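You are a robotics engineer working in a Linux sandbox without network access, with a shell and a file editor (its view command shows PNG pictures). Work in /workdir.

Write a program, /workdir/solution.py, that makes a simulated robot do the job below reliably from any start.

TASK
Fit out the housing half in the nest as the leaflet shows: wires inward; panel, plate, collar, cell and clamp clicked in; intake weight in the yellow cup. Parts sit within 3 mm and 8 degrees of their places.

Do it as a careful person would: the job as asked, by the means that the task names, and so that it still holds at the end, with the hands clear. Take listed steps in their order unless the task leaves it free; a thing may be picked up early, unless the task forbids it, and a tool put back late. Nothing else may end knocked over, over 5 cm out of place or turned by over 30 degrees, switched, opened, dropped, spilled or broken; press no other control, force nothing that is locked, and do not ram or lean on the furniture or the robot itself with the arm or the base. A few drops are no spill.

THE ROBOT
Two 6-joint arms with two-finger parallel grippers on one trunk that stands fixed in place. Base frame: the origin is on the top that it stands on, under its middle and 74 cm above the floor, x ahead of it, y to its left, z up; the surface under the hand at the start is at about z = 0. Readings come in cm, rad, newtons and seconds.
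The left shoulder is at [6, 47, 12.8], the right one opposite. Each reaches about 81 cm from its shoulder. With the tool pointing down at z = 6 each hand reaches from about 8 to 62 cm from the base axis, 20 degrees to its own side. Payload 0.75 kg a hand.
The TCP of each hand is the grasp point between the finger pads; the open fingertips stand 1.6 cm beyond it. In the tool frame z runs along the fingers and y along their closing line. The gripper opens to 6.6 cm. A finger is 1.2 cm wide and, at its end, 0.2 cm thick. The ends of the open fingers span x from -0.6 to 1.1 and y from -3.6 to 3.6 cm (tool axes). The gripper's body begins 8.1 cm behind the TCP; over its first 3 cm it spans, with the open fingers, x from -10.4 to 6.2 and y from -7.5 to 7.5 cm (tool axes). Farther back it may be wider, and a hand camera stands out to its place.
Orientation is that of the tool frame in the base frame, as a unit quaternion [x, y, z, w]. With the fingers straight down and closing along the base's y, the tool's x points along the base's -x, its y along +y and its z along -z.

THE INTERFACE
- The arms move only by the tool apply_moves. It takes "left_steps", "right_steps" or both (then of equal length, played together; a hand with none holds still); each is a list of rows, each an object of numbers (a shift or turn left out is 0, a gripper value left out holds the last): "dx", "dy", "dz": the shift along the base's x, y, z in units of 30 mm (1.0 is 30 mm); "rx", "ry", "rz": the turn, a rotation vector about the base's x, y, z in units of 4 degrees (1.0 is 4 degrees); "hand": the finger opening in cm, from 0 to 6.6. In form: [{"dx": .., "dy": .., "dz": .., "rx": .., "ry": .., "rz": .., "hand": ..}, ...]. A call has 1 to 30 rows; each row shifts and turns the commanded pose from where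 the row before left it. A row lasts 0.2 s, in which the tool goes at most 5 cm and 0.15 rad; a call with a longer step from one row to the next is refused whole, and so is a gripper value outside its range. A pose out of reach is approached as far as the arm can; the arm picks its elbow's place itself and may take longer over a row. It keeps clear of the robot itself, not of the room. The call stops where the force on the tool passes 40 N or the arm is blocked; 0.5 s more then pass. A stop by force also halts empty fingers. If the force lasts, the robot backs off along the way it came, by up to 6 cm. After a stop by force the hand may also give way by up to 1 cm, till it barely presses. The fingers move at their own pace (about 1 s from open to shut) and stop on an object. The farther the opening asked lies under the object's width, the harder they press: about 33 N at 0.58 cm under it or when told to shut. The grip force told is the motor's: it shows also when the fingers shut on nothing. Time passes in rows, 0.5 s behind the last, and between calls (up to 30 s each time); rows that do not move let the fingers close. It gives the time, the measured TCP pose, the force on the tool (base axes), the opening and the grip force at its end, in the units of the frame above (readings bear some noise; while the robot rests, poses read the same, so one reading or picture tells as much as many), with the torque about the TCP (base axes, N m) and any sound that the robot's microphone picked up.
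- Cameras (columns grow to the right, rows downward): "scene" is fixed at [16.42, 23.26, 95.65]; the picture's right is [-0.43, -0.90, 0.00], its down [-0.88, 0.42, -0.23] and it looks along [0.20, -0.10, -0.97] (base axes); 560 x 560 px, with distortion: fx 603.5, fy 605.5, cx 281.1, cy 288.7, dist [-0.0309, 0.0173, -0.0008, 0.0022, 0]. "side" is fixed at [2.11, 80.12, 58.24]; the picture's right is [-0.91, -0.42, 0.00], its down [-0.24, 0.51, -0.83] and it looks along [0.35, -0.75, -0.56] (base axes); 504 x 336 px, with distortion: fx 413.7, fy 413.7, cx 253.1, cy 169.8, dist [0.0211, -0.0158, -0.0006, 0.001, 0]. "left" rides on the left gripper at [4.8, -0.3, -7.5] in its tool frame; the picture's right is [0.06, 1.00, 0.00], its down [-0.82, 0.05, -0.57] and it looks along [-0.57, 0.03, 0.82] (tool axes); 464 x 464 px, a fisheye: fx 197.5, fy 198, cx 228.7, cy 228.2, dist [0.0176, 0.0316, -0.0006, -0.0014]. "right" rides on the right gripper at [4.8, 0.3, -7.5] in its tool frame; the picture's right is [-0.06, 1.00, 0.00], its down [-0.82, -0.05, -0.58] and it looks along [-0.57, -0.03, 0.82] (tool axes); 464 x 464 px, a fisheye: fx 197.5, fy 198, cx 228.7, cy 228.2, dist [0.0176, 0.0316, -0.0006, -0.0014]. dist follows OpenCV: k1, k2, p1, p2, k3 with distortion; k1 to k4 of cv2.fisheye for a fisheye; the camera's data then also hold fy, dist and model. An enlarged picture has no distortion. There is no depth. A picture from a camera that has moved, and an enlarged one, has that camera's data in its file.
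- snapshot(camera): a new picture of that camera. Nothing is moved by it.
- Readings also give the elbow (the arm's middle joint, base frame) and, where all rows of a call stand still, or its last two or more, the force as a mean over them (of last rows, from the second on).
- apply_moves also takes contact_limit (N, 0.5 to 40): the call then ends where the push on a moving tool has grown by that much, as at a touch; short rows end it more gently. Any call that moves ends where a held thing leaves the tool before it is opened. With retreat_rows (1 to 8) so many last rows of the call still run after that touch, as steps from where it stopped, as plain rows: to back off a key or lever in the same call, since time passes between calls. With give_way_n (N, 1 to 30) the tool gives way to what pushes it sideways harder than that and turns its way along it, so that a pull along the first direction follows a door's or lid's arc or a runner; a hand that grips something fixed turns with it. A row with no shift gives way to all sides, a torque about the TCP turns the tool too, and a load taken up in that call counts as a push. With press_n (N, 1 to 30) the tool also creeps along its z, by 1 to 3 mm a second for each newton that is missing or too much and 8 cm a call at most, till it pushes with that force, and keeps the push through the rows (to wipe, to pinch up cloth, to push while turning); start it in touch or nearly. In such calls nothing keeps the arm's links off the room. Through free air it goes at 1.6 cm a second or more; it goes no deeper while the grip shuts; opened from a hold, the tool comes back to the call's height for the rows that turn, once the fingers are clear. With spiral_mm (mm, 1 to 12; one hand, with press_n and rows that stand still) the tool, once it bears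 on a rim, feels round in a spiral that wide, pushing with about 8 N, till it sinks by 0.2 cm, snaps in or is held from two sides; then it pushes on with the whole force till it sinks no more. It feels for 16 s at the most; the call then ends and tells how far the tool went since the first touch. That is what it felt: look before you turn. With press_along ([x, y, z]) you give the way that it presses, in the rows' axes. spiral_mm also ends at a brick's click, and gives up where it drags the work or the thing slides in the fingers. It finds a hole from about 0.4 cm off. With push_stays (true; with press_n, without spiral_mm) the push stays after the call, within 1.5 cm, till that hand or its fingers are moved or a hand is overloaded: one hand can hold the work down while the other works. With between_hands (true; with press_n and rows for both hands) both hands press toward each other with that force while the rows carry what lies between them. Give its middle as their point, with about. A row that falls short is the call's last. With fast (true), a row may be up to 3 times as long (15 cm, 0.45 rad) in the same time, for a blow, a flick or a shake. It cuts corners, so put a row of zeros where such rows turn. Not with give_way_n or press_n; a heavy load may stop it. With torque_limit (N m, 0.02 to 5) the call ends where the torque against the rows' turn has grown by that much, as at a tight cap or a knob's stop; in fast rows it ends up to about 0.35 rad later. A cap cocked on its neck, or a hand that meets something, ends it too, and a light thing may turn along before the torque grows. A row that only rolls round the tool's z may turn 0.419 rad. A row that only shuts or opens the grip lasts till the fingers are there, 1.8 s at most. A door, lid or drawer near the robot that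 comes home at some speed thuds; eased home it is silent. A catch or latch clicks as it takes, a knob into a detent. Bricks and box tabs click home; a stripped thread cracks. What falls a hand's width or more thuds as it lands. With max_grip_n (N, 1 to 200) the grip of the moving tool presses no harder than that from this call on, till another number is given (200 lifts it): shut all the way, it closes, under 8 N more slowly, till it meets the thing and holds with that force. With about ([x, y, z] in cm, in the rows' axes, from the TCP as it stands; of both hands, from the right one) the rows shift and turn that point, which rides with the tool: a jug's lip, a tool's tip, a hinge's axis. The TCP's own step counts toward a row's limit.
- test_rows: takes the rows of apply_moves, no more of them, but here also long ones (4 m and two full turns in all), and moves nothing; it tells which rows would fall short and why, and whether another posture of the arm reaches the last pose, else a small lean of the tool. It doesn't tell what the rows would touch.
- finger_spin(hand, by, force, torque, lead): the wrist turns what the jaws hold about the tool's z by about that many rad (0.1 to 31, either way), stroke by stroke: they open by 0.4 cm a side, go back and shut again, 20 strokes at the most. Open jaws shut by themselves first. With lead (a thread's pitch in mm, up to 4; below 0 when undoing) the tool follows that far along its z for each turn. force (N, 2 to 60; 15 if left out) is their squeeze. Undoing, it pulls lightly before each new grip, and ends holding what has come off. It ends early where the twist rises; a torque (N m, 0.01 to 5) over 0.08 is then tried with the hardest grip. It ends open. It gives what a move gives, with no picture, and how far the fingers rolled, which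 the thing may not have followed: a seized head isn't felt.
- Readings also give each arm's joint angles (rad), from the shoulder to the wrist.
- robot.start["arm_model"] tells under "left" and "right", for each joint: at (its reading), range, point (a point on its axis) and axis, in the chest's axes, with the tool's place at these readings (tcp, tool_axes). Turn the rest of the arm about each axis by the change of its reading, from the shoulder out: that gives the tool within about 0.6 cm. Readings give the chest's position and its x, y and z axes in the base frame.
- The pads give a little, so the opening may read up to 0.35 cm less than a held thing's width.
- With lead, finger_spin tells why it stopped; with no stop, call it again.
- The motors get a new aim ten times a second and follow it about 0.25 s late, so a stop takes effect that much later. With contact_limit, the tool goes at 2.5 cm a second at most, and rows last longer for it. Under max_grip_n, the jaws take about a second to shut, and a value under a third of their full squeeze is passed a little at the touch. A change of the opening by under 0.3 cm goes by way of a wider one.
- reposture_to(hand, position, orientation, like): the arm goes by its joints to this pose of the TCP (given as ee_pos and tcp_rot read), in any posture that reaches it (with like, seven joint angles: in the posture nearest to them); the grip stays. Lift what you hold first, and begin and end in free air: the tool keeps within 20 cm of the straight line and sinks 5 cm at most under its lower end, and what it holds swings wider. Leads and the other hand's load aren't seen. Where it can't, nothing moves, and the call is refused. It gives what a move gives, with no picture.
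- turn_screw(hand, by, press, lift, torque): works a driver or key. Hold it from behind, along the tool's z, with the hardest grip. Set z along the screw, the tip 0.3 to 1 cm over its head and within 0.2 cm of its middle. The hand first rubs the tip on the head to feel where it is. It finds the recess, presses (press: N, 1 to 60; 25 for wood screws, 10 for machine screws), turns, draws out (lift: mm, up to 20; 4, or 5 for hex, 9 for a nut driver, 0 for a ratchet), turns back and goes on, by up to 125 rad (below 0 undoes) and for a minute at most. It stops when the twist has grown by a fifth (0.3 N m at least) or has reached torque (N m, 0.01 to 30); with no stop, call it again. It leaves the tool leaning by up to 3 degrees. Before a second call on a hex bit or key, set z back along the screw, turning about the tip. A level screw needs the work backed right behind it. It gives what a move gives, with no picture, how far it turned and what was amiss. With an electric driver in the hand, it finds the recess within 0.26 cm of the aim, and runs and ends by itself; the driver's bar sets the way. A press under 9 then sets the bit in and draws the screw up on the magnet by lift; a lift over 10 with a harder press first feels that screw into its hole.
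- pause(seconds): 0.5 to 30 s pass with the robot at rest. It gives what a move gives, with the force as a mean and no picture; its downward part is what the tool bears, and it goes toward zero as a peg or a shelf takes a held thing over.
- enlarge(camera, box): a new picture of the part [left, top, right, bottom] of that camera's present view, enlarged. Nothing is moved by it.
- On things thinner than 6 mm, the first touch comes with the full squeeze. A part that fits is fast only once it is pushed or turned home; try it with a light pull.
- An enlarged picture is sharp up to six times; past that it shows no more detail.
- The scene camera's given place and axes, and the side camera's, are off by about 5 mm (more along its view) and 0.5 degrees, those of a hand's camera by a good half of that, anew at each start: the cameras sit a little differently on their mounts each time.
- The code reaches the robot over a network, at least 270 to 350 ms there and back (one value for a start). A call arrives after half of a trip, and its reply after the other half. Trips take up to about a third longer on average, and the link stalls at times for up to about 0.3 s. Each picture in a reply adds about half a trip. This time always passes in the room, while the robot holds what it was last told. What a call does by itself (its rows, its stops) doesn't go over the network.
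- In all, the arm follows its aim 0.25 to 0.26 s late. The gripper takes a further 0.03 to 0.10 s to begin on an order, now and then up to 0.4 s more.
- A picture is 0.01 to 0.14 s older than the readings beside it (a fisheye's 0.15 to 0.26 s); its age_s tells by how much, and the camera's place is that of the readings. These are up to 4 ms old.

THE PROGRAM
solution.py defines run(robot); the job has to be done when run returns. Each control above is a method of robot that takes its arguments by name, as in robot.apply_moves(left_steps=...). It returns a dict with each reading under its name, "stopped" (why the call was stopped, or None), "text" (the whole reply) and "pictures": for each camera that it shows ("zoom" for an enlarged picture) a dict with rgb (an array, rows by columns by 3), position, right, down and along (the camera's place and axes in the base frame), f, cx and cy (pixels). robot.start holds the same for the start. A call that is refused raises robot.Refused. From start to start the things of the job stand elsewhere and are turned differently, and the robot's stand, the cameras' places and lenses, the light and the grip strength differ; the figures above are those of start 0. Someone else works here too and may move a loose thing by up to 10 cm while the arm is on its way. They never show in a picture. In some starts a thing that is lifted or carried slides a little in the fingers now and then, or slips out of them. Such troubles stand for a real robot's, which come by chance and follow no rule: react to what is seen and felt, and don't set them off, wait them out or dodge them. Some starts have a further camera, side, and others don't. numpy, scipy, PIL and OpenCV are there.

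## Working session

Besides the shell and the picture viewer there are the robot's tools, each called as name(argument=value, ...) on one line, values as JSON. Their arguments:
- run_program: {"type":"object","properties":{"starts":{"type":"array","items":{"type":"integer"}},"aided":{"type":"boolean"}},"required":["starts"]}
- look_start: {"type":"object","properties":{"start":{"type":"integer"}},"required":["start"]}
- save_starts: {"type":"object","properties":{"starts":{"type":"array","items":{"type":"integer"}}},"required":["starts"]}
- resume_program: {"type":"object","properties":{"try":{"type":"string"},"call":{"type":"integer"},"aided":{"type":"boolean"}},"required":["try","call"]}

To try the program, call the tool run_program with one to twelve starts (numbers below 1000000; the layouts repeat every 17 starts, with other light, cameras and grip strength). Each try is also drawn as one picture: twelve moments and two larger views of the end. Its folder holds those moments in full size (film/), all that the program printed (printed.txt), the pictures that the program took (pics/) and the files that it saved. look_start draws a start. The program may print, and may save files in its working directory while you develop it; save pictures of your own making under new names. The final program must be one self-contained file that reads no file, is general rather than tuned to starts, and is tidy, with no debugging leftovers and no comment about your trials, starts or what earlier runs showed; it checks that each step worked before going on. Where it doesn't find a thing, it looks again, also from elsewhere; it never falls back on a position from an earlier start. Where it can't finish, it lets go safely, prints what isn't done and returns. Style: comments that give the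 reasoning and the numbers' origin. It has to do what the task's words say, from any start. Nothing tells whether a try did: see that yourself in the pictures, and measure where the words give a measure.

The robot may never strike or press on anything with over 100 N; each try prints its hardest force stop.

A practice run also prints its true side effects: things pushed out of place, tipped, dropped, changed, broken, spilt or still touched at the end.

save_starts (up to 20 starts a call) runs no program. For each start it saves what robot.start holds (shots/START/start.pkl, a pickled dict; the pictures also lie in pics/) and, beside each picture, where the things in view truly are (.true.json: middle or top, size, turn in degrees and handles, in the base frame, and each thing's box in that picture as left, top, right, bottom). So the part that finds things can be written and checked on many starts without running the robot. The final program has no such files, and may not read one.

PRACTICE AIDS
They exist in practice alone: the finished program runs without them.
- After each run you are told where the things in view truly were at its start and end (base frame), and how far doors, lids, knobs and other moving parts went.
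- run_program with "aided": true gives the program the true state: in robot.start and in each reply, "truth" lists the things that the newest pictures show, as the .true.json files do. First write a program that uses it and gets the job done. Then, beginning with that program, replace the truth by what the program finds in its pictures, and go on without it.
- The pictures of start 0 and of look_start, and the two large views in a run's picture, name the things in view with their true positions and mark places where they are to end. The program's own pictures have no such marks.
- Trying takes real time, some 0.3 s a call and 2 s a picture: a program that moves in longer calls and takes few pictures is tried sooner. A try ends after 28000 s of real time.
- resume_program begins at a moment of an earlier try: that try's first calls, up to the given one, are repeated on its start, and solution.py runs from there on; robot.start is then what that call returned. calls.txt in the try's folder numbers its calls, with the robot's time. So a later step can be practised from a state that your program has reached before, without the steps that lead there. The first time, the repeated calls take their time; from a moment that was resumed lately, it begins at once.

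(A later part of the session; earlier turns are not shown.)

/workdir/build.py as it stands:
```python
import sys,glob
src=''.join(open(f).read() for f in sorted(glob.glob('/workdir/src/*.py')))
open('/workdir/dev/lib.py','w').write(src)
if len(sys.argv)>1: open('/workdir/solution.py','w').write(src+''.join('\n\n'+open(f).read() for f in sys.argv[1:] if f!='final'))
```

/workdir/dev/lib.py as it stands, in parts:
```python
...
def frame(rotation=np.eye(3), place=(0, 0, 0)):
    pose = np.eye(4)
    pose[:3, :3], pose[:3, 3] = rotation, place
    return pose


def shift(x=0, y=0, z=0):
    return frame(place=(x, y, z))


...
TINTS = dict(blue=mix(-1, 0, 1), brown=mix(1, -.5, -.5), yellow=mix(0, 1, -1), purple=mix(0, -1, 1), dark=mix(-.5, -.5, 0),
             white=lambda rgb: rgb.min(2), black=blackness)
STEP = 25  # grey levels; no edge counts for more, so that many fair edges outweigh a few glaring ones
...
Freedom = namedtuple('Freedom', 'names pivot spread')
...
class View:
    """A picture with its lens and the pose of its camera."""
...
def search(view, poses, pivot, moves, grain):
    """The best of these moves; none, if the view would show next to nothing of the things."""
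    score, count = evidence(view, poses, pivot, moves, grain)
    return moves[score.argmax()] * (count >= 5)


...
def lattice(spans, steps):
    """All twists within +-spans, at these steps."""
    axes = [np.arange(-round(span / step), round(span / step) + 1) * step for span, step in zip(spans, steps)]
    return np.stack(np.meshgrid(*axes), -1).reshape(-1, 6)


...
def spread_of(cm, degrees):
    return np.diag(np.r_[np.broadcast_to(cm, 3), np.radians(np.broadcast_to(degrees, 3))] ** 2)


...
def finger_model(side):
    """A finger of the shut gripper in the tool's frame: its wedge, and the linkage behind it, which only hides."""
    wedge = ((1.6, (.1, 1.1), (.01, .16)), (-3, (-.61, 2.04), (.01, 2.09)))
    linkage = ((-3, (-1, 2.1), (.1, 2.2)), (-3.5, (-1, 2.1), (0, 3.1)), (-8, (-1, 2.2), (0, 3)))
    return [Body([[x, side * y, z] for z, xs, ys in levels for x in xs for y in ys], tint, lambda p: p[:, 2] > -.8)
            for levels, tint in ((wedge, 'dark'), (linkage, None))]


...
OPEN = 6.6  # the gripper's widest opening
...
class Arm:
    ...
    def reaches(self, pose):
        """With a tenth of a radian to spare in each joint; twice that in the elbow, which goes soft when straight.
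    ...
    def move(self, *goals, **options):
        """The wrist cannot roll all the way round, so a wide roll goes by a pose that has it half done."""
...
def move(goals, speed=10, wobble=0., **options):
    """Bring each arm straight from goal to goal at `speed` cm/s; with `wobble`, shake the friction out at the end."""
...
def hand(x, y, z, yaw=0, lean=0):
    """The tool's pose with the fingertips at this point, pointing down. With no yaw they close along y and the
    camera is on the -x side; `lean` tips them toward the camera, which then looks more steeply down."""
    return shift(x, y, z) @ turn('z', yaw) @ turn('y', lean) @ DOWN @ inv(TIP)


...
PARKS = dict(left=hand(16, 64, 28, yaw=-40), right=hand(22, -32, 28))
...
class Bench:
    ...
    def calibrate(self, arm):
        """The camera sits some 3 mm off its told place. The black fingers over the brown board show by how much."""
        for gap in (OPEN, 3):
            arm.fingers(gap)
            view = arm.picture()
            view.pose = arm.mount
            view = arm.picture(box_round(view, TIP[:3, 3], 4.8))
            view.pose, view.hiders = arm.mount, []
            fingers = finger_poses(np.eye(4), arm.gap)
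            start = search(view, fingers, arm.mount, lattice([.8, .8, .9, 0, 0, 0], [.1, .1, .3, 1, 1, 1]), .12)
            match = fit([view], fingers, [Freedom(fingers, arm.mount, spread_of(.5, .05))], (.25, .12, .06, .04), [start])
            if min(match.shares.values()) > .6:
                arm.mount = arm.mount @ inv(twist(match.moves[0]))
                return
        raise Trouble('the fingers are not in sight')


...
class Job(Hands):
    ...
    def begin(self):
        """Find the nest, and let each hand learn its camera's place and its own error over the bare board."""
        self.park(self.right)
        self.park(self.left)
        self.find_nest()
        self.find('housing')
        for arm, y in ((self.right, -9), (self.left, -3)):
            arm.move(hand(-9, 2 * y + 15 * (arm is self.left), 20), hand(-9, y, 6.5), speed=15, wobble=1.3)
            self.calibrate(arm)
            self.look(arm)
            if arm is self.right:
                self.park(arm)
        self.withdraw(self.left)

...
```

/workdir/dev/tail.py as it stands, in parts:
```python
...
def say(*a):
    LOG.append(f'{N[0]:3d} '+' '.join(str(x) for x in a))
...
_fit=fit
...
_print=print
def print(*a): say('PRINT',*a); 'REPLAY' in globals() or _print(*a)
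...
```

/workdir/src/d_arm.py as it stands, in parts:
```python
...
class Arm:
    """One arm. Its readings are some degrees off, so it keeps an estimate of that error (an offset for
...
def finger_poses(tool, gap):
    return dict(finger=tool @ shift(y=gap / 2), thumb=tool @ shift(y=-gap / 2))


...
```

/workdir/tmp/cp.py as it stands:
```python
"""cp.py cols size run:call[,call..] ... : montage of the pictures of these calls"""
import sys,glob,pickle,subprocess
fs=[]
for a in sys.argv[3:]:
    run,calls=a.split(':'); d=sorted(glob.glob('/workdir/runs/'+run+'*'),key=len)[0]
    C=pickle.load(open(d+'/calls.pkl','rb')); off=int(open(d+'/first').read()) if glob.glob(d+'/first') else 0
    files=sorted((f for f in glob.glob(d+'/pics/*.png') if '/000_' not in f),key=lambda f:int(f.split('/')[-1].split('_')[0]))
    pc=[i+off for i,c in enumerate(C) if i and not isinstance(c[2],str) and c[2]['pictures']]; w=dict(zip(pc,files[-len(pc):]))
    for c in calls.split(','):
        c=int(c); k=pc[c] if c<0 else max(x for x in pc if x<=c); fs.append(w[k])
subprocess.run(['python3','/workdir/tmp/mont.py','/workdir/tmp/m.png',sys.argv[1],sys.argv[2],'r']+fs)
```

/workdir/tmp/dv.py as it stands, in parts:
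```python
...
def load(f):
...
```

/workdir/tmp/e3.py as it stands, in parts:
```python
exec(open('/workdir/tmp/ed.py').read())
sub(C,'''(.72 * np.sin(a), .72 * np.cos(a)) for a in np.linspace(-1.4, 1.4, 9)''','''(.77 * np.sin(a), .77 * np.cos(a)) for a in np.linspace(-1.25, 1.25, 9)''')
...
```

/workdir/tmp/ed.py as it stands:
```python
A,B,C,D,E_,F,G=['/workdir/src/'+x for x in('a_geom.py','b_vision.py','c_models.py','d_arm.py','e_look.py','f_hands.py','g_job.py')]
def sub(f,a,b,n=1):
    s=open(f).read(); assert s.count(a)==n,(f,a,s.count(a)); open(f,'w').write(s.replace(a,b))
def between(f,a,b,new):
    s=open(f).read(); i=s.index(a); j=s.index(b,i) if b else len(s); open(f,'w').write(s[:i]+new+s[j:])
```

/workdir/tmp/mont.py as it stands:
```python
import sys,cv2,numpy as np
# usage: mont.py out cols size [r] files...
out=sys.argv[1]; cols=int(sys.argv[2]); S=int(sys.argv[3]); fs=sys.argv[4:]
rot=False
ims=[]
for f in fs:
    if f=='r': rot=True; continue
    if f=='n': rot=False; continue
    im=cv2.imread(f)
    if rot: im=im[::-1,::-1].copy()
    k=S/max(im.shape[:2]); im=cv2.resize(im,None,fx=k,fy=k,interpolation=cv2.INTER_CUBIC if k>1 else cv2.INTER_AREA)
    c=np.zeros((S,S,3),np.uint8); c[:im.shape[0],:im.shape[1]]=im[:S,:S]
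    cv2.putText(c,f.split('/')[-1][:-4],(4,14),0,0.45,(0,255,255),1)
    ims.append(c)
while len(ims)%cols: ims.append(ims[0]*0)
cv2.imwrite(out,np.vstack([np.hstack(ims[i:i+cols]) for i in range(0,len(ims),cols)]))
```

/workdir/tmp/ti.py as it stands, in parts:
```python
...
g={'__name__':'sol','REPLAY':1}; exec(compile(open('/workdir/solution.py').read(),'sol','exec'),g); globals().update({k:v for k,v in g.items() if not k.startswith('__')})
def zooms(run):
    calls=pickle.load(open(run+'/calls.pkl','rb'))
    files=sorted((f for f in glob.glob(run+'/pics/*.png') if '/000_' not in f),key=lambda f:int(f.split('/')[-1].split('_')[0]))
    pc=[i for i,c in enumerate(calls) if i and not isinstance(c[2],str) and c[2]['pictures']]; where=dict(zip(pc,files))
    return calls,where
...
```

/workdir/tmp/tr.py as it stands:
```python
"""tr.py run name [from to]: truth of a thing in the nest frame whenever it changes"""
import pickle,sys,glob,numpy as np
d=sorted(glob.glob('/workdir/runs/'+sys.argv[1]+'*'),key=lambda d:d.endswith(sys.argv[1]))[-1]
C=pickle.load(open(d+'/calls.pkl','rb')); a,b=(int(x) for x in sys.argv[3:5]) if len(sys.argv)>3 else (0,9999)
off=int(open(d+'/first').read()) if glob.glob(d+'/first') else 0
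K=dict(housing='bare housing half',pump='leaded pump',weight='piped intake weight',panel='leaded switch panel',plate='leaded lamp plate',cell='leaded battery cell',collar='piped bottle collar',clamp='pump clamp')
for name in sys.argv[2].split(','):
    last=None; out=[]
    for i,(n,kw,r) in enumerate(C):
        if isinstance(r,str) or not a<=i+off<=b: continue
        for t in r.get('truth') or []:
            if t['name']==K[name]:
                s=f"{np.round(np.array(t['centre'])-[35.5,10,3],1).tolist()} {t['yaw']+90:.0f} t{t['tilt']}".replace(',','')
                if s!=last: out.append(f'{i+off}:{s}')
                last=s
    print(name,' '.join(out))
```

View /workdir/tmp/m.png

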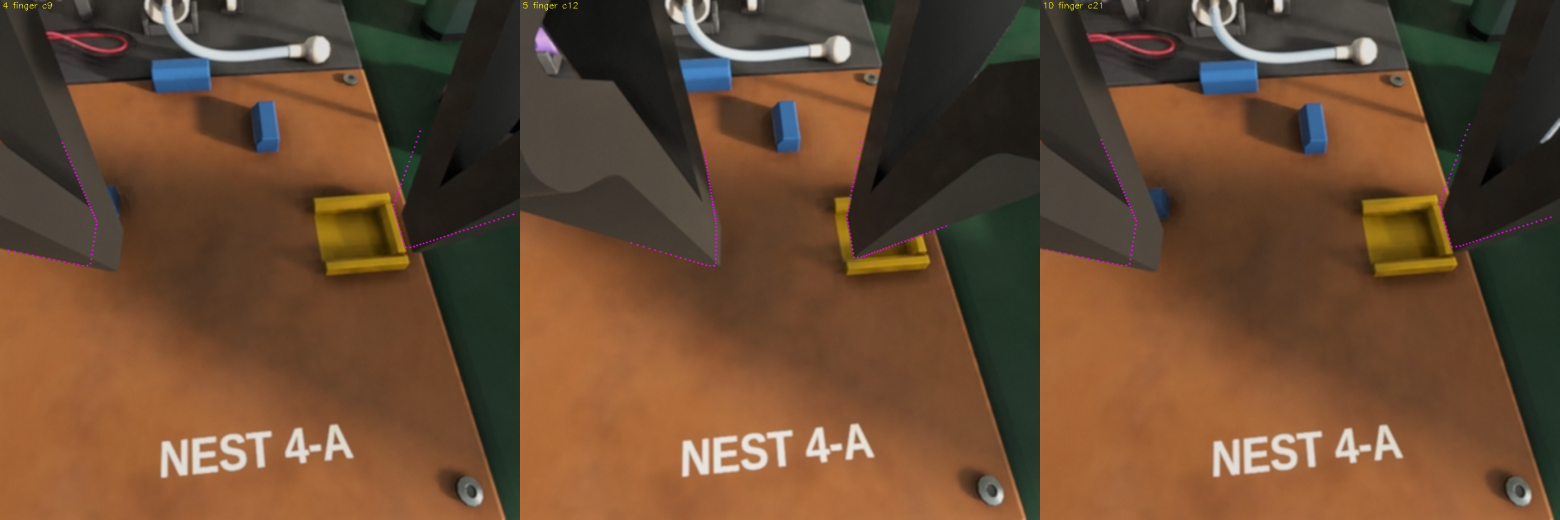

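```bash
cd /workdir && cat > tmp/tc.py <<'EOF'
exec(open('/workdir/tmp/ti.py').read().split('for run in')[0])
g['TINTS']['grey']=lambda rgb:-np.ptp(rgb,axis=2)
g['TINTS']['both']=lambda rgb:-np.ptp(rgb,axis=2)-rgb[...,0]*.3
class Rb: pass
rows=[]
for run in sorted(glob.glob('/workdir/runs/03[0-6]_*')):
    try: calls,where=zooms(run)
    except Exception: continue
    rb=Rb(); rb.start=dict(calls[0][2]); rb.start['pictures']={k:dict(p,rgb=np.zeros((464,464,3))) for k,p in rb.start['pictures'].items()}
    for side in('right','left'):
        ii=[i for i,c in enumerate(calls[:30]) if c[0]=='enlarge' and c[1]['camera']==side]
        if not ii: continue
        i=ii[0]; arm=Arm(rb,side); gap=calls[i-2][2][side+'_finger_gap']
        p=dict(calls[i][2]['pictures']['zoom']); p['rgb']=cv2.imread(where[i])[:,:,::-1].copy(); view=View(p)
        read=frame(Rotation.from_quat(calls[i-2][2][side+'_tcp_rot']).as_matrix(),calls[i-2][2][side+'_ee_pos'])
        snap=View(dict(calls[i-1][2]['pictures'][side],rgb=None))
        view.pose=arm.mount; mount=arm.mount; out=[]
        for t in('dark','grey','both'):
            for n in('finger','thumb'): g['MODELS'][n][0].tint=t
            fingers=finger_poses(np.eye(4),gap)
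            start=search(view,fingers,mount,lattice([.8,.8,.9,0,0,0],[.1,.1,.3,1,1,1]),.12)
            m=_fit([view],fingers,[Freedom(fingers,mount,spread_of(.5,.05))],(.25,.12,.06,.04),[start])
            out.append(np.r_[min(m.shares.values()),m.moves[0][:3]])
        rows.append(np.array(out))
        if min(o[0] for o in out)<.7: builtins.print(run[-12:],side,*[o.round(2) for o in out],flush=True)
R=np.array(rows); builtins.print(len(R),'min',R[:,:,0].min(0),'mean',R[:,:,0].mean(0))
ok=R[:,0,0]>.75
for k in(1,2): d=(R[ok,k]-R[ok,0])[:,1:]; builtins.print(k,d.mean(0).round(3),d.std(0).round(3),abs(d).max(0).round(2))
EOF
python3 tmp/tc.py; grep -n "def picture" -A6 src/d_arm.py | head -3
```

```text
/030_start10 right [ 0.45 -0.22 -0.09  0.6 ] [ 0.63 -0.22 -0.09  0.6 ] [ 0.63 -0.22 -0.09  0.6 ]
s/030_start3 right [ 0.64 -0.06  0.25  0.09] [ 0.72 -0.06  0.25  0.09] [ 0.68 -0.06  0.25  0.09]
s/030_start4 right [0.32 0.21 0.17 0.43] [ 0.83  0.05  0.31 -0.13] [ 0.7   0.05  0.31 -0.13]
151:    def picture(self, box=None):
152-        """A view of the hand's camera; it also tells where the tool was read at that moment."""
153-        view = take(self.robot, self.side, box)Traceback (most recent call last):
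  File "/workdir/tmp/tc.py", line 13, in <module>
    i=ii[0]; arm=Arm(rb,side); gap=calls[i-2][2][side+'_finger_gap']
                 ~~~^^^^^^^^^
  File "sol", line 621, in __init__
KeyError: 'left'
```

```bash
cd /workdir && sed -i "s/    rb=Rb(); rb.start/    if 'left' not in calls[0][2]['pictures']: continue\n    rb=Rb(); rb.start/" tmp/tc.py && python3 tmp/tc.py
```

```text
/030_start10 right [ 0.45 -0.22 -0.09  0.6 ] [ 0.63 -0.22 -0.09  0.6 ] [ 0.63 -0.22 -0.09  0.6 ]
s/030_start3 right [ 0.64 -0.06  0.25  0.09] [ 0.72 -0.06  0.25  0.09] [ 0.68 -0.06  0.25  0.09]
s/030_start4 right [0.32 0.21 0.17 0.43] [ 0.83  0.05  0.31 -0.13] [ 0.7   0.05  0.31 -0.13]
s/032_start1 right [ 0.52 -0.17  0.15  0.42] [ 1.   -0.22  0.19  0.23] [ 1.   -0.23  0.19  0.22]
s/032_start2 right [ 0.69 -0.15  0.24 -0.08] [ 0.9  -0.15  0.24 -0.08] [ 0.88 -0.15  0.24 -0.08]
s/032_start3 right [ 0.62 -0.06  0.25  0.08] [ 0.72 -0.06  0.25  0.09] [ 0.68 -0.06  0.25  0.09]
s/032_start4 right [0.32 0.21 0.17 0.44] [ 0.79  0.05  0.31 -0.12] [ 0.74  0.05  0.31 -0.12]
s/032_start9 right [ 0.33  0.1  -0.09  0.61] [ 0.75 -0.02  0.02  0.18] [ 0.79 -0.02  0.02  0.18]
s/033_start1 right [ 0.56 -0.17  0.15  0.41] [ 1.   -0.22  0.19  0.23] [ 0.96 -0.23  0.19  0.22]
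/033_start10 right [ 0.28 -0.23 -0.08  0.55] [ 0.5  -0.23 -0.08  0.55] [ 0.5  -0.23 -0.08  0.55]
s/033_start3 right [ 0.64 -0.06  0.24  0.09] [ 0.75 -0.06  0.25  0.09] [ 0.72 -0.06  0.25  0.09]
s/033_start4 right [0.3  0.2  0.18 0.4 ] [ 0.76  0.04  0.32 -0.16] [ 0.7   0.04  0.32 -0.16]
s/033_start6 right [ 0.32  0.04 -0.14  0.07] [ 0.43  0.04 -0.14  0.06] [ 0.34  0.04 -0.14  0.06]
s/033_start9 right [ 0.32  0.09 -0.08  0.57] [ 0.79 -0.02  0.02  0.18] [ 0.81 -0.02  0.02  0.18]
/034_start15 right [0.69 0.38 0.38 0.51] [0.29 0.49 0.3  0.85] [0.29 0.49 0.3  0.85]
s/034_start3 right [ 0.62 -0.06  0.25  0.08] [ 0.72 -0.06  0.25  0.09] [ 0.68 -0.06  0.25  0.09]
035_start103 right [ 0.7   0.03  0.32 -0.06] [ 0.94  0.03  0.32 -0.06] [ 0.94  0.03  0.32 -0.06]
035_start105 right [ 0.57 -0.09  0.65  0.55] [ 0.7  -0.09  0.65  0.56] [ 0.58 -0.09  0.65  0.56]
035_start111 right [0.2  0.2  0.39 1.09] [0.96 0.19 0.39 1.06] [0.84 0.19 0.39 1.07]
035_start113 right [ 0.67  0.05 -0.11 -0.14] [ 0.74  0.04 -0.1  -0.14] [ 0.72  0.04 -0.09 -0.14]
036_start120 right [ 0.32  0.28  0.13 -0.13] [ 1.    0.12  0.28 -0.68] [ 1.    0.11  0.28 -0.69]
036_start123 right [ 0.4   0.18  0.24 -0.22] [ 0.44 -0.17 -0.1   0.61] [ 0.45 -0.19 -0.08  0.53]
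036_start124 right [ 0.55 -0.05  0.42  0.09] [ 0.94 -0.05  0.43  0.08] [ 0.91 -0.05  0.43  0.08]
036_start126 left [ 0.46 -0.3   0.26  0.2 ] [ 0.55 -0.3   0.35  0.11] [ 0.55 -0.3   0.35  0.12]
109 min [0.2  0.29 0.29] mean [0.84 0.92 0.91]
1 [ 0.  0. -0.] [0.   0.   0.01] [0.02 0.03 0.07]
2 [ 0.  0. -0.] [0.   0.   0.01] [0.02 0.03 0.07]
```

```bash
cd /workdir && cat > tmp/e4.py <<'EOF'
exec(open('/workdir/tmp/ed.py').read())
sub(B,"white=lambda rgb: rgb.min(2), black=blackness)","white=lambda rgb: rgb.min(2), grey=lambda rgb: -np.ptp(rgb, axis=2), black=blackness)")
sub(C,"((wedge, 'dark'), (linkage, None))","((wedge, 'grey'), (linkage, None))")
sub(E_,"for gap in (OPEN, 3)","for gap in (OPEN, 4.5, 3)")
sub(E_,"lattice([.8, .8, .9, 0, 0, 0], [.1, .1, .3, 1, 1, 1])","lattice([.8, .8, 1.2, 0, 0, 0], [.1, .1, .3, 1, 1, 1])")
sub(E_,"The black fingers over the brown board","The grey fingers over the brown board")
sub(G,"((self.right, -9), (self.left, -3))","((self.right, -7), (self.left, -3))")
EOF
python3 tmp/e4.py; n=$(grep -m1 "STEP seat_clamp" runs/036_start122/log.txt | awk '{print $1}'); ./LL 036_start122 $n $((n+32)) | cut -c1-200; grep -m2 TEXT.*reach runs/036_start122/log.txt
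```

```text
145 STEP seat_clamp
149 fit 78 v1 clamp 0.85/90 [-20.48 15.12 -2.1 0.02 0 -16.77]
149 fit 79 v1 clamp 0.85/90 [-20.48 15.12 -2.1 0.02 0 -16.68]
149 fit 80 v1 clamp 0.26/29 [-20.54 14.96 -2.1 0 0 -23.3]
149 fit 81 v1 clamp 0.38/49 [-20.93 14.5 -2.2 90 0 163.2]
149 fit 82 v1 clamp 0.42/45 [-21.65 14.44 -2.1 -0.01 -0.01 74.13]
153 fit 85 v2 h0.37[0.15 -0.05 0.46] clamp 1.00/286 [-20.47 15.1 -2.1 0.01 -0.01 -16.96] n0.90
154 settle 1 [0.01 0.03 -0.01]
156 fit 88 v2 h0.13[0.18 -0.41 -0.07] clamp 0.00/0 [-20.47 15.1 -2.1 0.02 0 -16.96] n0.70
156 fit 89 v2 h0.13[0.18 -0.41 -0.08] clamp 0.00/0 [-20.47 15.1 -2.1 0.02 0 -16.96] n0.70
156 PRINT seat_clamp the clamp is not where it should be
161 fit 90 v1 clamp 0.17/22 [-18.07 11.42 -2.2 90 0 -0.1]
161 fit 91 v1 clamp 0.15/20 [-17.87 11.65 -2.2 90 0 89.91]
161 fit 92 v1 clamp 0.06/8 [-17.88 11.66 -2.2 90 0 -8]
161 fit 93 v1 clamp 0.11/15 [-16.34 13.81 -2.2 90 0 5.5]
161 fit 94 v1 clamp 0.13/17 [-16.16 14.04 -2.2 90 0 93.43]
162 fit 95 v1 clamp 0.85/90 [-20.34 24.71 -2.1 0 0 -56.5]
162 fit 96 v1 clamp 0.84/89 [-20.34 24.71 -2.1 0 0 -56.41]
162 fit 97 v1 clamp 0.89/93 [-20.34 24.71 -2.1 -0.02 0 -57.2]
162 fit 98 v1 clamp 0.41/51 [-19.9 25.35 -2.2 89.99 0.01 -56.69]
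162 fit 99 v1 clamp 0.42/44 [-20.03 26.03 -2.1 0 0 33.03]
168 fit 103 v2 h0.54[-0.09 -0.05 -0.27] clamp 0.99/249 [-20.29 24.63 -2.1 -0.02 0 -56.87] n0.83
169 TEXT None left hand out of reach, approached as far as the arm can: row 8 (row 8: the arm would meet the robot's body; short by 0.3 cm a
169 PRINT seat_clamp a pose is out of reach
176 fit 107 v2 h0.52[0.06 -0.07 0.06] clamp 1.00/256 [-20.26 24.56 -2.1 -0.02 -0.01 -56.68] n0.83
177 settle 1 [-0.06 -0.2 0.13]
169 TEXT None left hand out of reach, approached as far as the arm can: row 8 (row 8: the arm would meet the robot's body; short by 0.3 cm and 0.0 rad)
180 TEXT None left hand out of reach, approached as far as the arm can: row 2 (row 2: the arm would meet the robot's body; short by 0.5 cm and 0.0 rad)
```

```bash
cd /workdir && grep -l test_rows runs/*/calls.txt | head -3; python3 - <<'EOF'
import cv2,numpy as np
a=cv2.imread('/workdir/runs/036_start122/film.png'); print(a.shape)
import glob; print(sorted(glob.glob('/workdir/runs/036_start122/film/*')))
EOF
grep -rn "test_rows" --include=printed.txt --include=log.txt runs | head -3; grep -h "would\|reach" runs/00*/printed.txt | head -8 | cut -c1-300
```

```text
(1000, 1280, 3)
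['/workdir/runs/036_start122/film/00_0s.png', '/workdir/runs/036_start122/film/01_18s.png', '/workdir/runs/036_start122/film/02_62s.png', '/workdir/runs/036_start122/film/03_91s.png', '/workdir/runs/036_start122/film/04_130s.png', '/workdir/runs/036_start122/film/05_173s.png', '/workdir/runs/036_start122/film/06_223s.png', '/workdir/runs/036_start122/film/07_286s.png', '/workdir/runs/036_start122/film/08_364s.png', '/workdir/runs/036_start122/film/09_452s.png', '/workdir/runs/036_start122/film/10_562s.png', '/workdir/runs/036_start122/film/11_638s.png']
right hand out of reach, approached as far as the arm can: row 1 (row 1: the arm is stretched; short by 0.4 cm and 0.052 rad)
```

View /workdir/runs/036_start122/film.png

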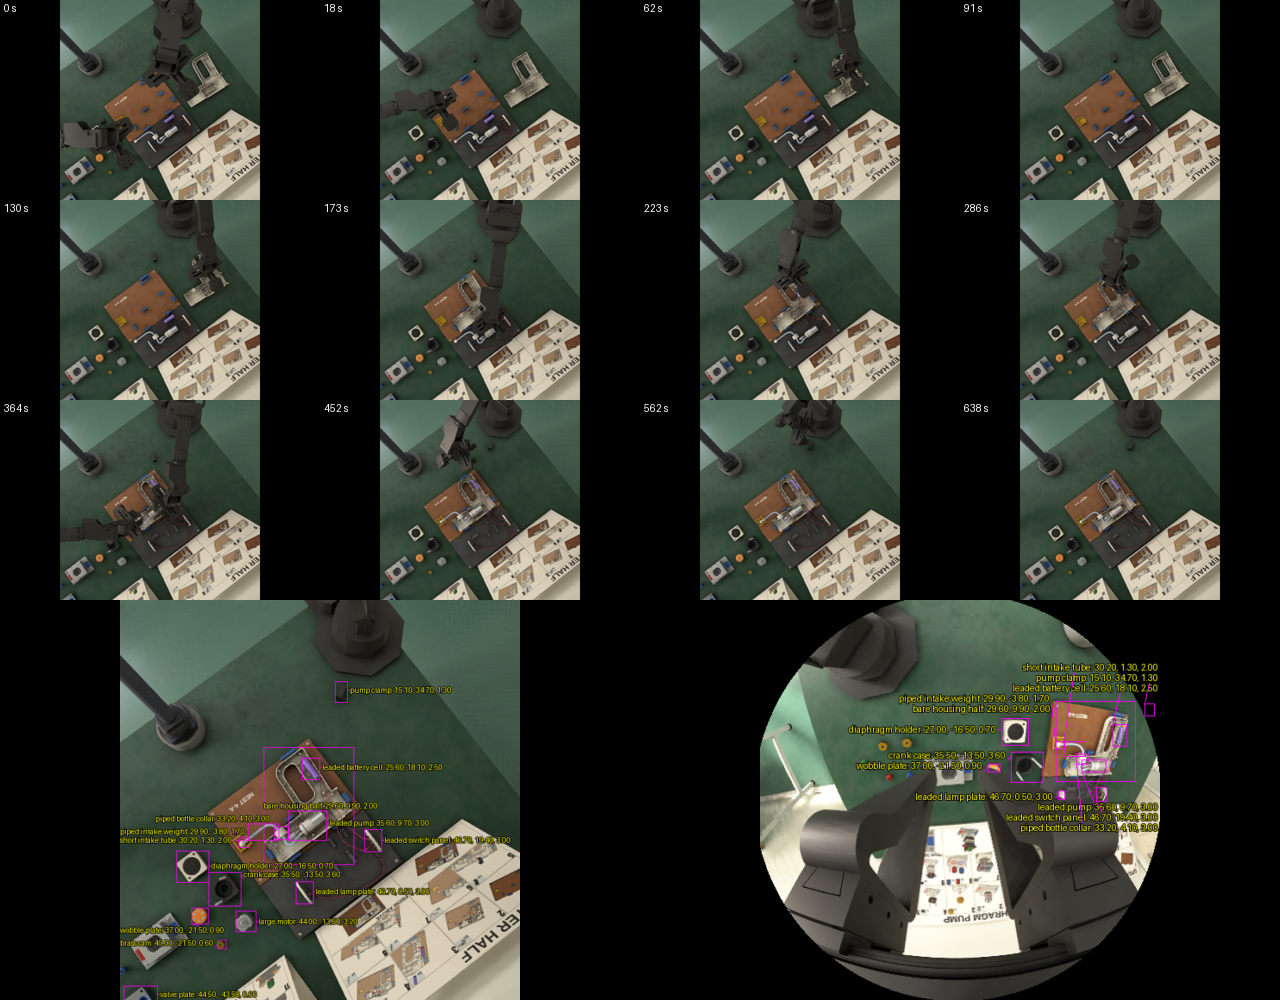

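```bash
cd /workdir && python3 - <<'EOF'
import glob,pickle,numpy as np
for run in sorted(glob.glob('runs/02[5-9]_*')+glob.glob('runs/03*')):
    try: calls=pickle.load(open(run+'/calls.pkl','rb')); L=open(run+'/log.txt').read().split('\n')
    except Exception: continue
    last={}
    for i,(n,k,r) in enumerate(calls):
        if not isinstance(r,dict): continue
        for t in r.get('truth') or []:
            c=np.array(t['centre']); nm=t['name']
            if nm in last and last[nm] is not None and 'wire' not in nm and 'tube' not in nm:
                d=np.linalg.norm(c-last[nm][0])
                if d>.8:
                    if abs(c[2]-last[nm][0][2])<.15 and d>2 and nm in('pump clamp','bare housing half'): print(run[5:],i,nm,last[nm],c,t['yaw'],round(d,1))
                    last[nm]=None
            elif nm not in last: last[nm]=(c,t['yaw'])
EOF
```

```text
Traceback (most recent call last):
  File "<stdin>", line 15, in <module>
KeyError: 'yaw'
```

```bash
cd /workdir && cat > tmp/main.py <<'EOF'
def main(robot):
    arm=Arm(robot,'left'); arm.move(PARKS['left'],speed=15); out=[]
    for x,y in((15,34.7),(12,33),(10,28),(5,22),(8,12),(20,41),(17,40),(17,46),(22,46),(5,14)):
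        for lean in(25,0,-20):
            s=''
            for yaw in range(-180,180,30):
                g=hand(x,y,1.4,yaw,lean)
                r=robot.test_rows(left_steps=arm.rows([shift(z=6)@g,g],None)); t=r['text']; out.append((x,y,lean,yaw,t))
                s+=('#' if 'body' in t else 'x' if 'short' in t and 'would fall' in t else '.')+('R' if arm.reaches(g) else '-')+' '
            say(x,y,lean,s)
    pickle.dump(out,open('out.pkl','wb')); _print(list(r))
EOF
python3 build.py dev/tail.py tmp/main.py
```

```text
(no output)
```

run_program(starts=[122], aided=true)

```text
start 122: the program ran to its end; ended at 138 s after 361 calls; force stops 0; side effects: none; picture: runs/037_start122/film.png
truly, at the start (base frame, cm): bare housing half middle [35.5, 35.7, 0.8], turned -95.0 degrees; leaded pump middle [46.7, 9.7, 3.0], turned -90.0 degrees; piped intake weight middle [40.7, -3.6, 1.7], turned 90.0 degrees; leaded switch panel middle [46.7, 19.4, 3.0], turned -90.0 degrees; leaded lamp plate middle [46.7, 0.5, 3.0], turned -90.0 degrees; leaded battery cell middle [41.7, 13.8, 2.5], turned -180.0 degrees; piped bottle collar middle [44.3, 4.2, 3.0], turned -90.0 degrees; pump clamp middle [14.9, 25.1, 1.3], turned -107.0 degrees; short intake tube middle [41.2, 1.4, 2.0]; crank case middle [35.5, -13.5, 3.6], turned -90.0 degrees; large motor middle [44.0, -13.5, 3.2], turned -90.0 degrees; short feed tube middle [46.9, 5.0, 3.3]; diaphragm holder middle [27.0, -16.5, 0.7], turned -90.0 degrees; wobble plate middle [37.0, -21.5, 0.9], turned -90.0 degrees; black cell wire middle [43.6, 11.7, 1.7]; red cell wire middle [43.4, 12.2, 1.7]
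truly, at the end (base frame, cm): bare housing half middle [35.5, 35.7, 0.8], turned -95.0 degrees; leaded pump middle [46.7, 9.7, 3.0], turned -90.0 degrees; piped intake weight middle [40.7, -3.6, 1.7], turned 90.0 degrees; leaded switch panel middle [46.7, 19.4, 3.0], turned -90.0 degrees; leaded lamp plate middle [46.7, 0.5, 3.0], turned -90.0 degrees; leaded battery cell middle [41.7, 13.8, 2.5], turned -180.0 degrees; piped bottle collar middle [44.3, 4.2, 3.0], turned -90.0 degrees; pump clamp middle [14.9, 25.1, 1.3], turned -107.0 degrees; short intake tube middle [41.2, 1.4, 2.0]; crank case middle [35.5, -13.5, 3.6], turned -90.0 degrees; large motor middle [44.0, -13.5, 3.2], turned -90.0 degrees; short feed tube middle [46.9, 5.0, 3.3]; diaphragm holder middle [27.0, -16.5, 0.7], turned -90.0 degrees; wobble plate middle [37.0, -21.5, 0.9], turned -90.0 degrees; black cell wire middle [43.6, 11.7, 1.7]; red cell wire middle [43.4, 12.2, 1.7]
['stopped', 'text', 'every row is in reach', 'truth', 'pictures']
```

```bash
cd /workdir && python3 - <<'EOF'
import glob,pickle,numpy as np,re,collections
o=pickle.load(open('runs/037_start122/out.pkl','rb'))
c=collections.Counter(re.sub(r'[-\d.]+','N',t)[:420] for *_,t in o)
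for k,v in c.most_common(6): print(v,repr(k))
L=[l for l in open('runs/037_start122/log.txt') if 'TEXT' not in l][-30:]
import itertools
for (k,grp),l in zip(itertools.groupby(o,key=lambda e:e[:3]),L):
    r=re.findall(r'[#x.]([R-]) ?',' '.join(l.split()[4:])+' ')
    print(k,' '.join(('.' if 'every row' in e[4] else '#' if 'body' in e[4] else 'x')+m for e,m in zip(grp,r)))
for run in sorted(glob.glob('runs/02[5-9]_*')+glob.glob('runs/03*')):
    try: calls=pickle.load(open(run+'/calls.pkl','rb'))
    except Exception: continue
    last={}
    for i,(n,k,r) in enumerate(calls):
        if not isinstance(r,dict): continue
        for t in r.get('truth') or []:
            nm=t['name']
            if nm not in('pump clamp','bare housing half') or 'yaw' not in t: continue
            c=np.array(t['centre'])
            if nm in last and last[nm] is not None:
                d=np.linalg.norm(c-last[nm][0])
                if d>.8:
                    if abs(c[2]-last[nm][0][2])<.15 and d>2: print(run[5:],i,nm,last[nm],c,t['yaw'],round(d,1))
                    last[nm]=None
            elif nm not in last: last[nm]=(c,t['yaw'])
EOF
```

```text
156 'every row is in reach'
82 "left hand would fall short: row N, N (row N: the arm would meet the robot's body; short by N cm and N rad; no clear posture reaches the last pose from here)"
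56 "left hand would fall short: row N (row N: the arm would meet the robot's body; short by N cm and N rad; no clear posture reaches the last pose from here; it does with the tool turned by [N, N, N] rad about the base axes)"
22 "left hand would fall short: row N, N (row N: the arm would meet the robot's body; short by N cm and N rad; no clear posture reaches the last pose from here; it does with the tool turned by [N, N, N] rad about the base axes)"
16 'left hand would fall short: row N, N (row N: joint N at its end (N is at the shoulder); short by N cm and N rad; another posture of the arm reaches the last pose)'
12 'left hand would fall short: row N, N (row N: joint N at its end (N is at the shoulder); short by N cm and N rad; no clear posture reaches the last pose from here; it does with the tool turned by [N, N, N] rad about the base axes)'
(15, 34.7, 25) #R #R .R .R .R .R #R #R #R #R #R #R
(15, 34.7, 0) #R #R #R .R .R #R #R #R #R #R .- #R
(15, 34.7, -20) #R #R #R #R #R #R #R #R #R .R x- .R
(12, 33, 25) #R #R .R .R .R .R #R #R #R #R #R #R
(12, 33, 0) #R #R #R .R .R #R #R #R #R .R x- #R
(12, 33, -20) #R #R #R #R #R #R #R #R .R .R x- .R
(10, 28, 25) .R .R .R .R .R .R .R .R #R #R #R #R
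(10, 28, 0) .R .R .R .R .R .R .R .R .R .R xR .R
(10, 28, -20) .R .R .R .R .R .R .R .R .R .- x- .R
(5, 22, 25) .R .R .R .R .R .R .R .R .R x- #R .R
(5, 22, 0) .R .R .R .R .R .R .R .R .R x- xR .R
(5, 22, -20) .R .R .R .R .R .R .R .R .R x- xR .R
(8, 12, 25) .R .R #R .R .R .R .R .R .R .- xR .R
(8, 12, 0) .R .R .R .R .R .R .R .R .R x- xR .R
(8, 12, -20) .R .R .R .R .R .R .R .R .R x- xR .R
(20, 41, 25) #R #R #R #R .R .R .R .R #R #R #R xR
(20, 41, 0) .R #R #R #R #R .R .R #R #R #R #R x-
(20, 41, -20) .R #R #R #R #R #R #R #R #R #R .R x-
(17, 40, 25) #R #R #R #R #R .R #R #R #R #R #R #-
(17, 40, 0) #R #R #R #R #R .R #R #R #R #R #R #-
(17, 40, -20) #R #R #R #R #R #R #R #R #R #R #R x-
(17, 46, 25) #- #R #R #R #R #R #R #R #R #R #R x-
(17, 46, 0) #- #R #R #R #R #R #R #R #R #R #R xR
(17, 46, -20) #- #R #R #R #R #R #- #R #R #R #R xR
(22, 46, 25) #R #R #R #R .R .R .R .R #R #R #R xR
(22, 46, 0) .- #R #R #R #R .R .R #R #R #R #R xR
(22, 46, -20) x- .R #R #R #R #R #R #R #R #R #R xR
(5, 14, 25) .R .R #R #R .R .R .R .R .R x- xR .R
(5, 14, 0) .R .R .R .R .R .R .R .R .R x- xR .R
(5, 14, -20) .R .R .R .R .R .R .R .R .R x- xR .R
029_start0 106 pump clamp (array([19.4, 30.8,  1.3]), -78.0) [24.4 35.4  1.3] -71.0 6.8
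029_start9 128 pump clamp (array([14.8, 17.6,  1.3]), -59.0) [10.1 11.9  1.3] -58.0 7.4
032_start7 109 pump clamp (array([19.3, 31.3,  1.3]), -118.0) [27.3 27.   1.3] -116.0 9.1
035_start107 122 pump clamp (array([15.7, 26.9,  1.3]), -66.0) [18.  36.7  1.3] -41.0 10.1
036_start122 154 pump clamp (array([14.9, 25.1,  1.3]), -107.0) [15.1 34.7  1.3] -147.0 9.6
```

```bash
cd /workdir && for s in 120 127; do n=$(grep -m1 "MISPLACE" runs/036_start$s/log.txt | awk '{print $1}'); ./PL 036_start$s weight $n $((n+92)) 500 | grep -v " plan weight" | cut -c1-500; done; python3 tmp/tr.py 036_start127 housing 200 500 | cut -c1-600
```

```text
250 weight 1.00/88 [-5.8 -14.1 -1.2 0. -0. 1.6] n0.94
250 MISPLACE -3.5
250 plan right 0.6 tip [0. 2.9 -0.4] slant 0 0 goal [-4. -14. -1. 0. 0. 20.]
256 weight 1.00/74 [-5.8 -14.0 -1.2 0. 0. 2.1] n0.95
259 weight 1.00/78 [-5.8 -14.0 -1.2 0.0 -0. 1.9] n0.91
261 fingers right 0 -> 0.4 tip [-5.9 -11.2 -1.4 -0.1 0. 91.8]
265 weight 0.96/80 [-3.6 -13.8 1.2 -0.2 0.1 19.4] n0.84
268 weight 0.96/80 [-3.5 -13.8 0.2 0.0 -0.1 20.4] n0.79
272 fingers right 1.4 -> 1.4 tip [-4.5 -11.1 -1.3 -0.0 0.0 110.2]
279 weight 0.24/22 [-6.1 -14.0 -1.2 -0. -0. -0.0] n0.96
279 weight 0.25/23 [-6.2 -14.0 -1.2 0. 0. 15.9] n0.96
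290 plan right 1.5 tip [0. 0.3 0.2] slant 0 0 goal [-6. -14. -1. 0. 0. 0.]
296 weight 1.00/83 [-3.4 -14.1 -1.2 0. 0. 20.3] n0.87
299 weight 1.00/87 [-3.4 -14.1 -1.2 0. -0. 20.6] n0.90
301 fingers right 0 -> 0.0 tip [-3.4 -13.7 -0.6 -0.3 -0.2 110.6]
301 seat_weight the fingers missed the weight
302 fingers right 0 -> 0.0 tip [-3.4 -13.7 -0.6 -0.3 -0.2 110.6]
303 fingers right 2.3 -> 2.3 tip [-3.5 -13.7 -0.6 -0.2 -0.3 110.6]
310 weight 0.26/23 [-6.1 -14.0 -1.2 -0. -0. -0.2] n0.96
310 weight 0.29/27 [-6.1 -14.0 -1.2 0. -0. 19.2] n0.96
321 plan right 1.5 tip [0. 0.3 0.2] slant 0 0 goal [-6. -14. -1. 0. 0. 0.]
327 weight 1.00/87 [-3.4 -14.0 -1.2 0. 0. 20.4] n0.91
330 weight 1.00/89 [-3.4 -14.0 -1.2 0. -0. 20.4] n0.86
332 fingers right 0 -> 0.0 tip [-3.5 -13.7 -0.6 -0.2 -0.3 110.5]
332 seat_weight the fingers missed the weight
333 fingers right 0 -> 0.0 tip [-3.5 -13.7 -0.6 -0.2 -0.3 110.5]
334 fingers right 2.3 -> 2.2 tip [-3.5 -13.6 -0.6 -0.3 -0.4 110.6]
341 weight 0.22/20 [-6.1 -14.0 -1.2 -0. 0. -0.0] n0.96
341 weight 0.28/25 [-6.1 -14.0 -1.2 0. 0. 19.3] n0.96
weight 250:[-5.8 -13.6 -1.3] 182 t0 261:[-6.0 -13.6 -1.3] 182 t0 262:[-6.0 -13.7 2.8] 180 t40 263:[-3.8 -13.4 1.1] 199 t27 266:[-3.8 -13.5 0.1] 200 t15 268:[-3.8 -13.5 0.1] 200 t16 269:[-3.6 -13.6 -1.2] 201 t3 271:[-3.8 -13.4 -0.9] 201 t9 272:[-3.6 -13.7 -1.2] 201 t7 301:[-3.5 -13.7 -1.3] 200 t13 302:[-3.5 -13.7 -1.3] 200 t12 303:[-3.6 -13.7 -1.3] 200 t4 332:[-3.5 -13.7 -1.3] 200 t11 334:[-3.6 -13.7 -1.3] 200 t4
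248 weight 1.00/77 [-5.8 -14.0 -1.2 0. 0. 1.3] n0.93
248 MISPLACE -3.5
248 plan right 0.6 tip [0. 2.9 -0.4] slant 0 0 goal [-4. -14. -1. 0. 0. 20.]
254 weight 1.00/72 [-5.8 -14.0 -1.2 0. -0. 1.2] n0.95
257 weight 1.00/76 [-5.8 -14.0 -1.2 0. -0. 1.1] n0.94
260 weight 1.00/80 [-5.8 -14.0 -1.2 0. -0. 1.2] n0.94
262 fingers right 0 -> 0.4 tip [-5.8 -11.2 -1.5 -0.0 -0.1 91.3]
266 weight 0.94/79 [-3.7 -13.9 1.0 -0.7 0.4 19.3] n0.82
269 weight 0.94/79 [-3.5 -13.8 0.2 -0.0 -0.2 20.4] n0.78
276 fingers right 1.4 -> 1.3 tip [-4.4 -11.1 -1.3 -0.2 -0.3 110.1]
283 weight 0.25/22 [-6.1 -14.1 -1.2 -0. -0. 0.0] n0.95
283 weight 0.28/25 [-6.1 -14.0 -1.2 0. -0. 18.9] n0.95
294 plan left 1.5 tip [0. 0.3 0.3] slant 8 5 goal [-6. -14. -1. 0. 0. 0.]
298 weight 0.84/69 [-3.4 -14.0 -1. -13.0 1.4 17.5] n0.84
301 weight 0.98/81 [-3.4 -14.0 -1.1 -13.2 2.3 20.6] n0.93
304 weight 1.00/84 [-3.4 -14.0 -1.1 -13.0 2.4 21.5] n0.96
307 fingers left 0 -> 0.0 tip [-3.3 -13.7 -0.6 2.4 8.4 112.0]
307 seat_weight the fingers missed the weight
308 fingers left 0 -> 0.0 tip [-3.3 -13.7 -0.6 2.4 8.4 112.0]
309 fingers left 2.3 -> 2.2 tip [-3.2 -13.7 -0.7 2.2 8.7 111.9]
314 weight 0.25/22 [-6.1 -14.0 -1.2 -0. -0. 0.0] n0.94
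314 weight 0.28/25 [-6.1 -14.0 -1.2 0. -0. 18.9] n0.94
325 plan right 1.5 tip [0. 0.3 0.2] slant 0 0 goal [-6. -14. -1. 0. 0. 0.]
331 weight 1.00/85 [-3.3 -14.0 -1.2 -0. 0. 21.4] n0.87
334 weight 1.00/85 [-3.3 -14.0 -1.2 -0. 0. 21.0] n0.96
337 fingers right 0 -> 0.0 tip [-3.3 -13.7 -0.5 -0.4 -0.2 110.8]
337 seat_weight the fingers missed the weight
338 fingers right 0 -> 0.0 tip [-3.3 -13.7 -0.5 -0.4 -0.2 110.8]
339 fingers right 2.3 -> 2.3 tip [-3.4 -13.7 -0.5 -0.2 -0.3 110.8]
weight 248:[-5.9 -13.6 -1.3] 181 t0 262:[-5.9 -13.6 -1.3] 182 t0 263:[-5.9 -13.7 2.9] 180 t36 264:[-3.9 -13.6 0.9] 199 t25 265:[-3.9 -13.6 1.0] 199 t25 266:[-3.9 -13.5 1.0] 199 t26 267:[-3.8 -13.5 0.2] 200 t18 270:[-3.7 -13.6 -1.0] 201 t1 271:[-3.6 -13.5 -1.3] 201 t3 272:[-3.6 -13.5 -1.3] 201 t2 273:[-3.8 -13.3 -0.9] 204 t5 274:[-3.7 -13.3 -1.0] 203 t6 275:[-3.6 -13.4 -1.1] 204 t7 276:[-3.6 -13.6 -1.3] 201 t4 307:[-3.6 -13.6 -1.3] 201 t1 337:[-3.5 -13.6 -1.3] 201 t18 338:[-3.5 -13.6 -1.3] 201 t1
housing 200:[-5.9 -0.1 -1.0] 0 t0 217:[-6.0 0.1 -1.0] 0 t0 263:[-6.1 0.0 -1.0] 0 t0 264:[-5.8 0.0 -1.0] 1 t0 270:[-5.8 0.0 -1.0] 0 t0 374:[-5.8 -0.2 -0.7] 2 t2 375:[-5.9 -0.2 -0.8] 1 t1
```

```bash
cd /workdir && n=$(grep -m1 "seat_cell stopped" runs/036_start128/log.txt | awk '{print $1}'); ./PL 036_start128 cell $((n-3)) $((n+60)) 900 | cut -c1-900; python3 - <<EOF
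import pickle
for s,a in ((128,$n),):
    c=pickle.load(open(f'runs/036_start{s}/calls.pkl','rb'))
    print([(i,c[i][1]['camera']) for i in range(a,a+40) if c[i][0]=='enlarge'])
for s in (120,124,127):
    L=open(f'runs/036_start{s}/log.txt').read().split('\n'); a=[int(l.split()[0]) for l in L if 'DROP cell' in l][0]
    c=pickle.load(open(f'runs/036_start{s}/calls.pkl','rb'))
    print(s,[(i,c[i][1]['camera']) for i in range(a,a+22) if c[i][0]=='enlarge'])
EOF
```

```text
 74 fingers left 0 -> 4.9 tip [5.8 3.7 -0.0 -0. 0.0 0.2]
 76 seat_cell stopped in row 13 (left hand): the held thing left the tool; the commanded pose is now the measured one
 77 fingers left 0 -> 0.0 tip [-0.1 5.2 3.7 0.5 -0.4 35.0]
 78 fingers left 5.8 -> 5.8 tip [-0.1 5.2 3.7 0.5 -0.4 35.0]
112 cell 1.00/200 [2.1 5.3 -0.2 2.4 -20.4 -73.7] n0.89
115 fingers left 0 -> 4.8 tip [1.6 5.4 -0.0 -20.0 -2.1 17.1]
120 cell 1.00/169 [-9.7 8.3 2.3 0.8 -0.2 -1.1] n0.85
123 cell 1.00/170 [-9.6 8.4 1.1 -0.0 0.0 -0.0] n0.83
125 press 9 True off [-0.0 0.0 -0.1] F [0.4 -0.1 -0.8]
126 fingers left 5.8 -> 5.8 tip [-9.7 7.9 -0.3 -0.2 0.1 90.6]
cell 73:[6.2 4.0 -0.5] 269 t1 74:[6.2 3.7 -0.5] -90 t0 75:[6.1 3.9 2.4] -90 t1 76:[2.0 5.3 -0.1] 130 t125 115:[2.1 5.4 -0.1] 129 t125 116:[1.9 5.6 2.8] 128 t126 117:[-9.8 8.4 2.4] 179 t130 118:[-9.8 8.3 2.5] 179 t130 121:[-9.7 8.4 1.2] 180 t131 124:[-9.7 8.3 0.4] 180 t131 125:[-9.8 8.3 -0.5] 180 t130
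[(83, 'scene'), (84, 'scene'), (87, 'left'), (90, 'left'), (93, 'scene'), (96, 'left'), (99, 'left'), (102, 'scene'), (105, 'left'), (108, 'left'), (112, 'left')]
120 [(73, 'scene'), (74, 'scene'), (77, 'left'), (80, 'left'), (84, 'left'), (87, 'left')]
124 [(73, 'scene'), (74, 'scene'), (77, 'left'), (80, 'left'), (84, 'left'), (87, 'left')]
127 [(72, 'scene'), (73, 'scene'), (76, 'left'), (79, 'left'), (82, 'scene'), (85, 'left')]
```

```bash
cd /workdir && python3 tmp/cp.py 4 400 036_start128:102,105,108,112 036_start127:73,76,79 036_start120:74,77,80 036_start124:77,80
```

```text
(no output)
```

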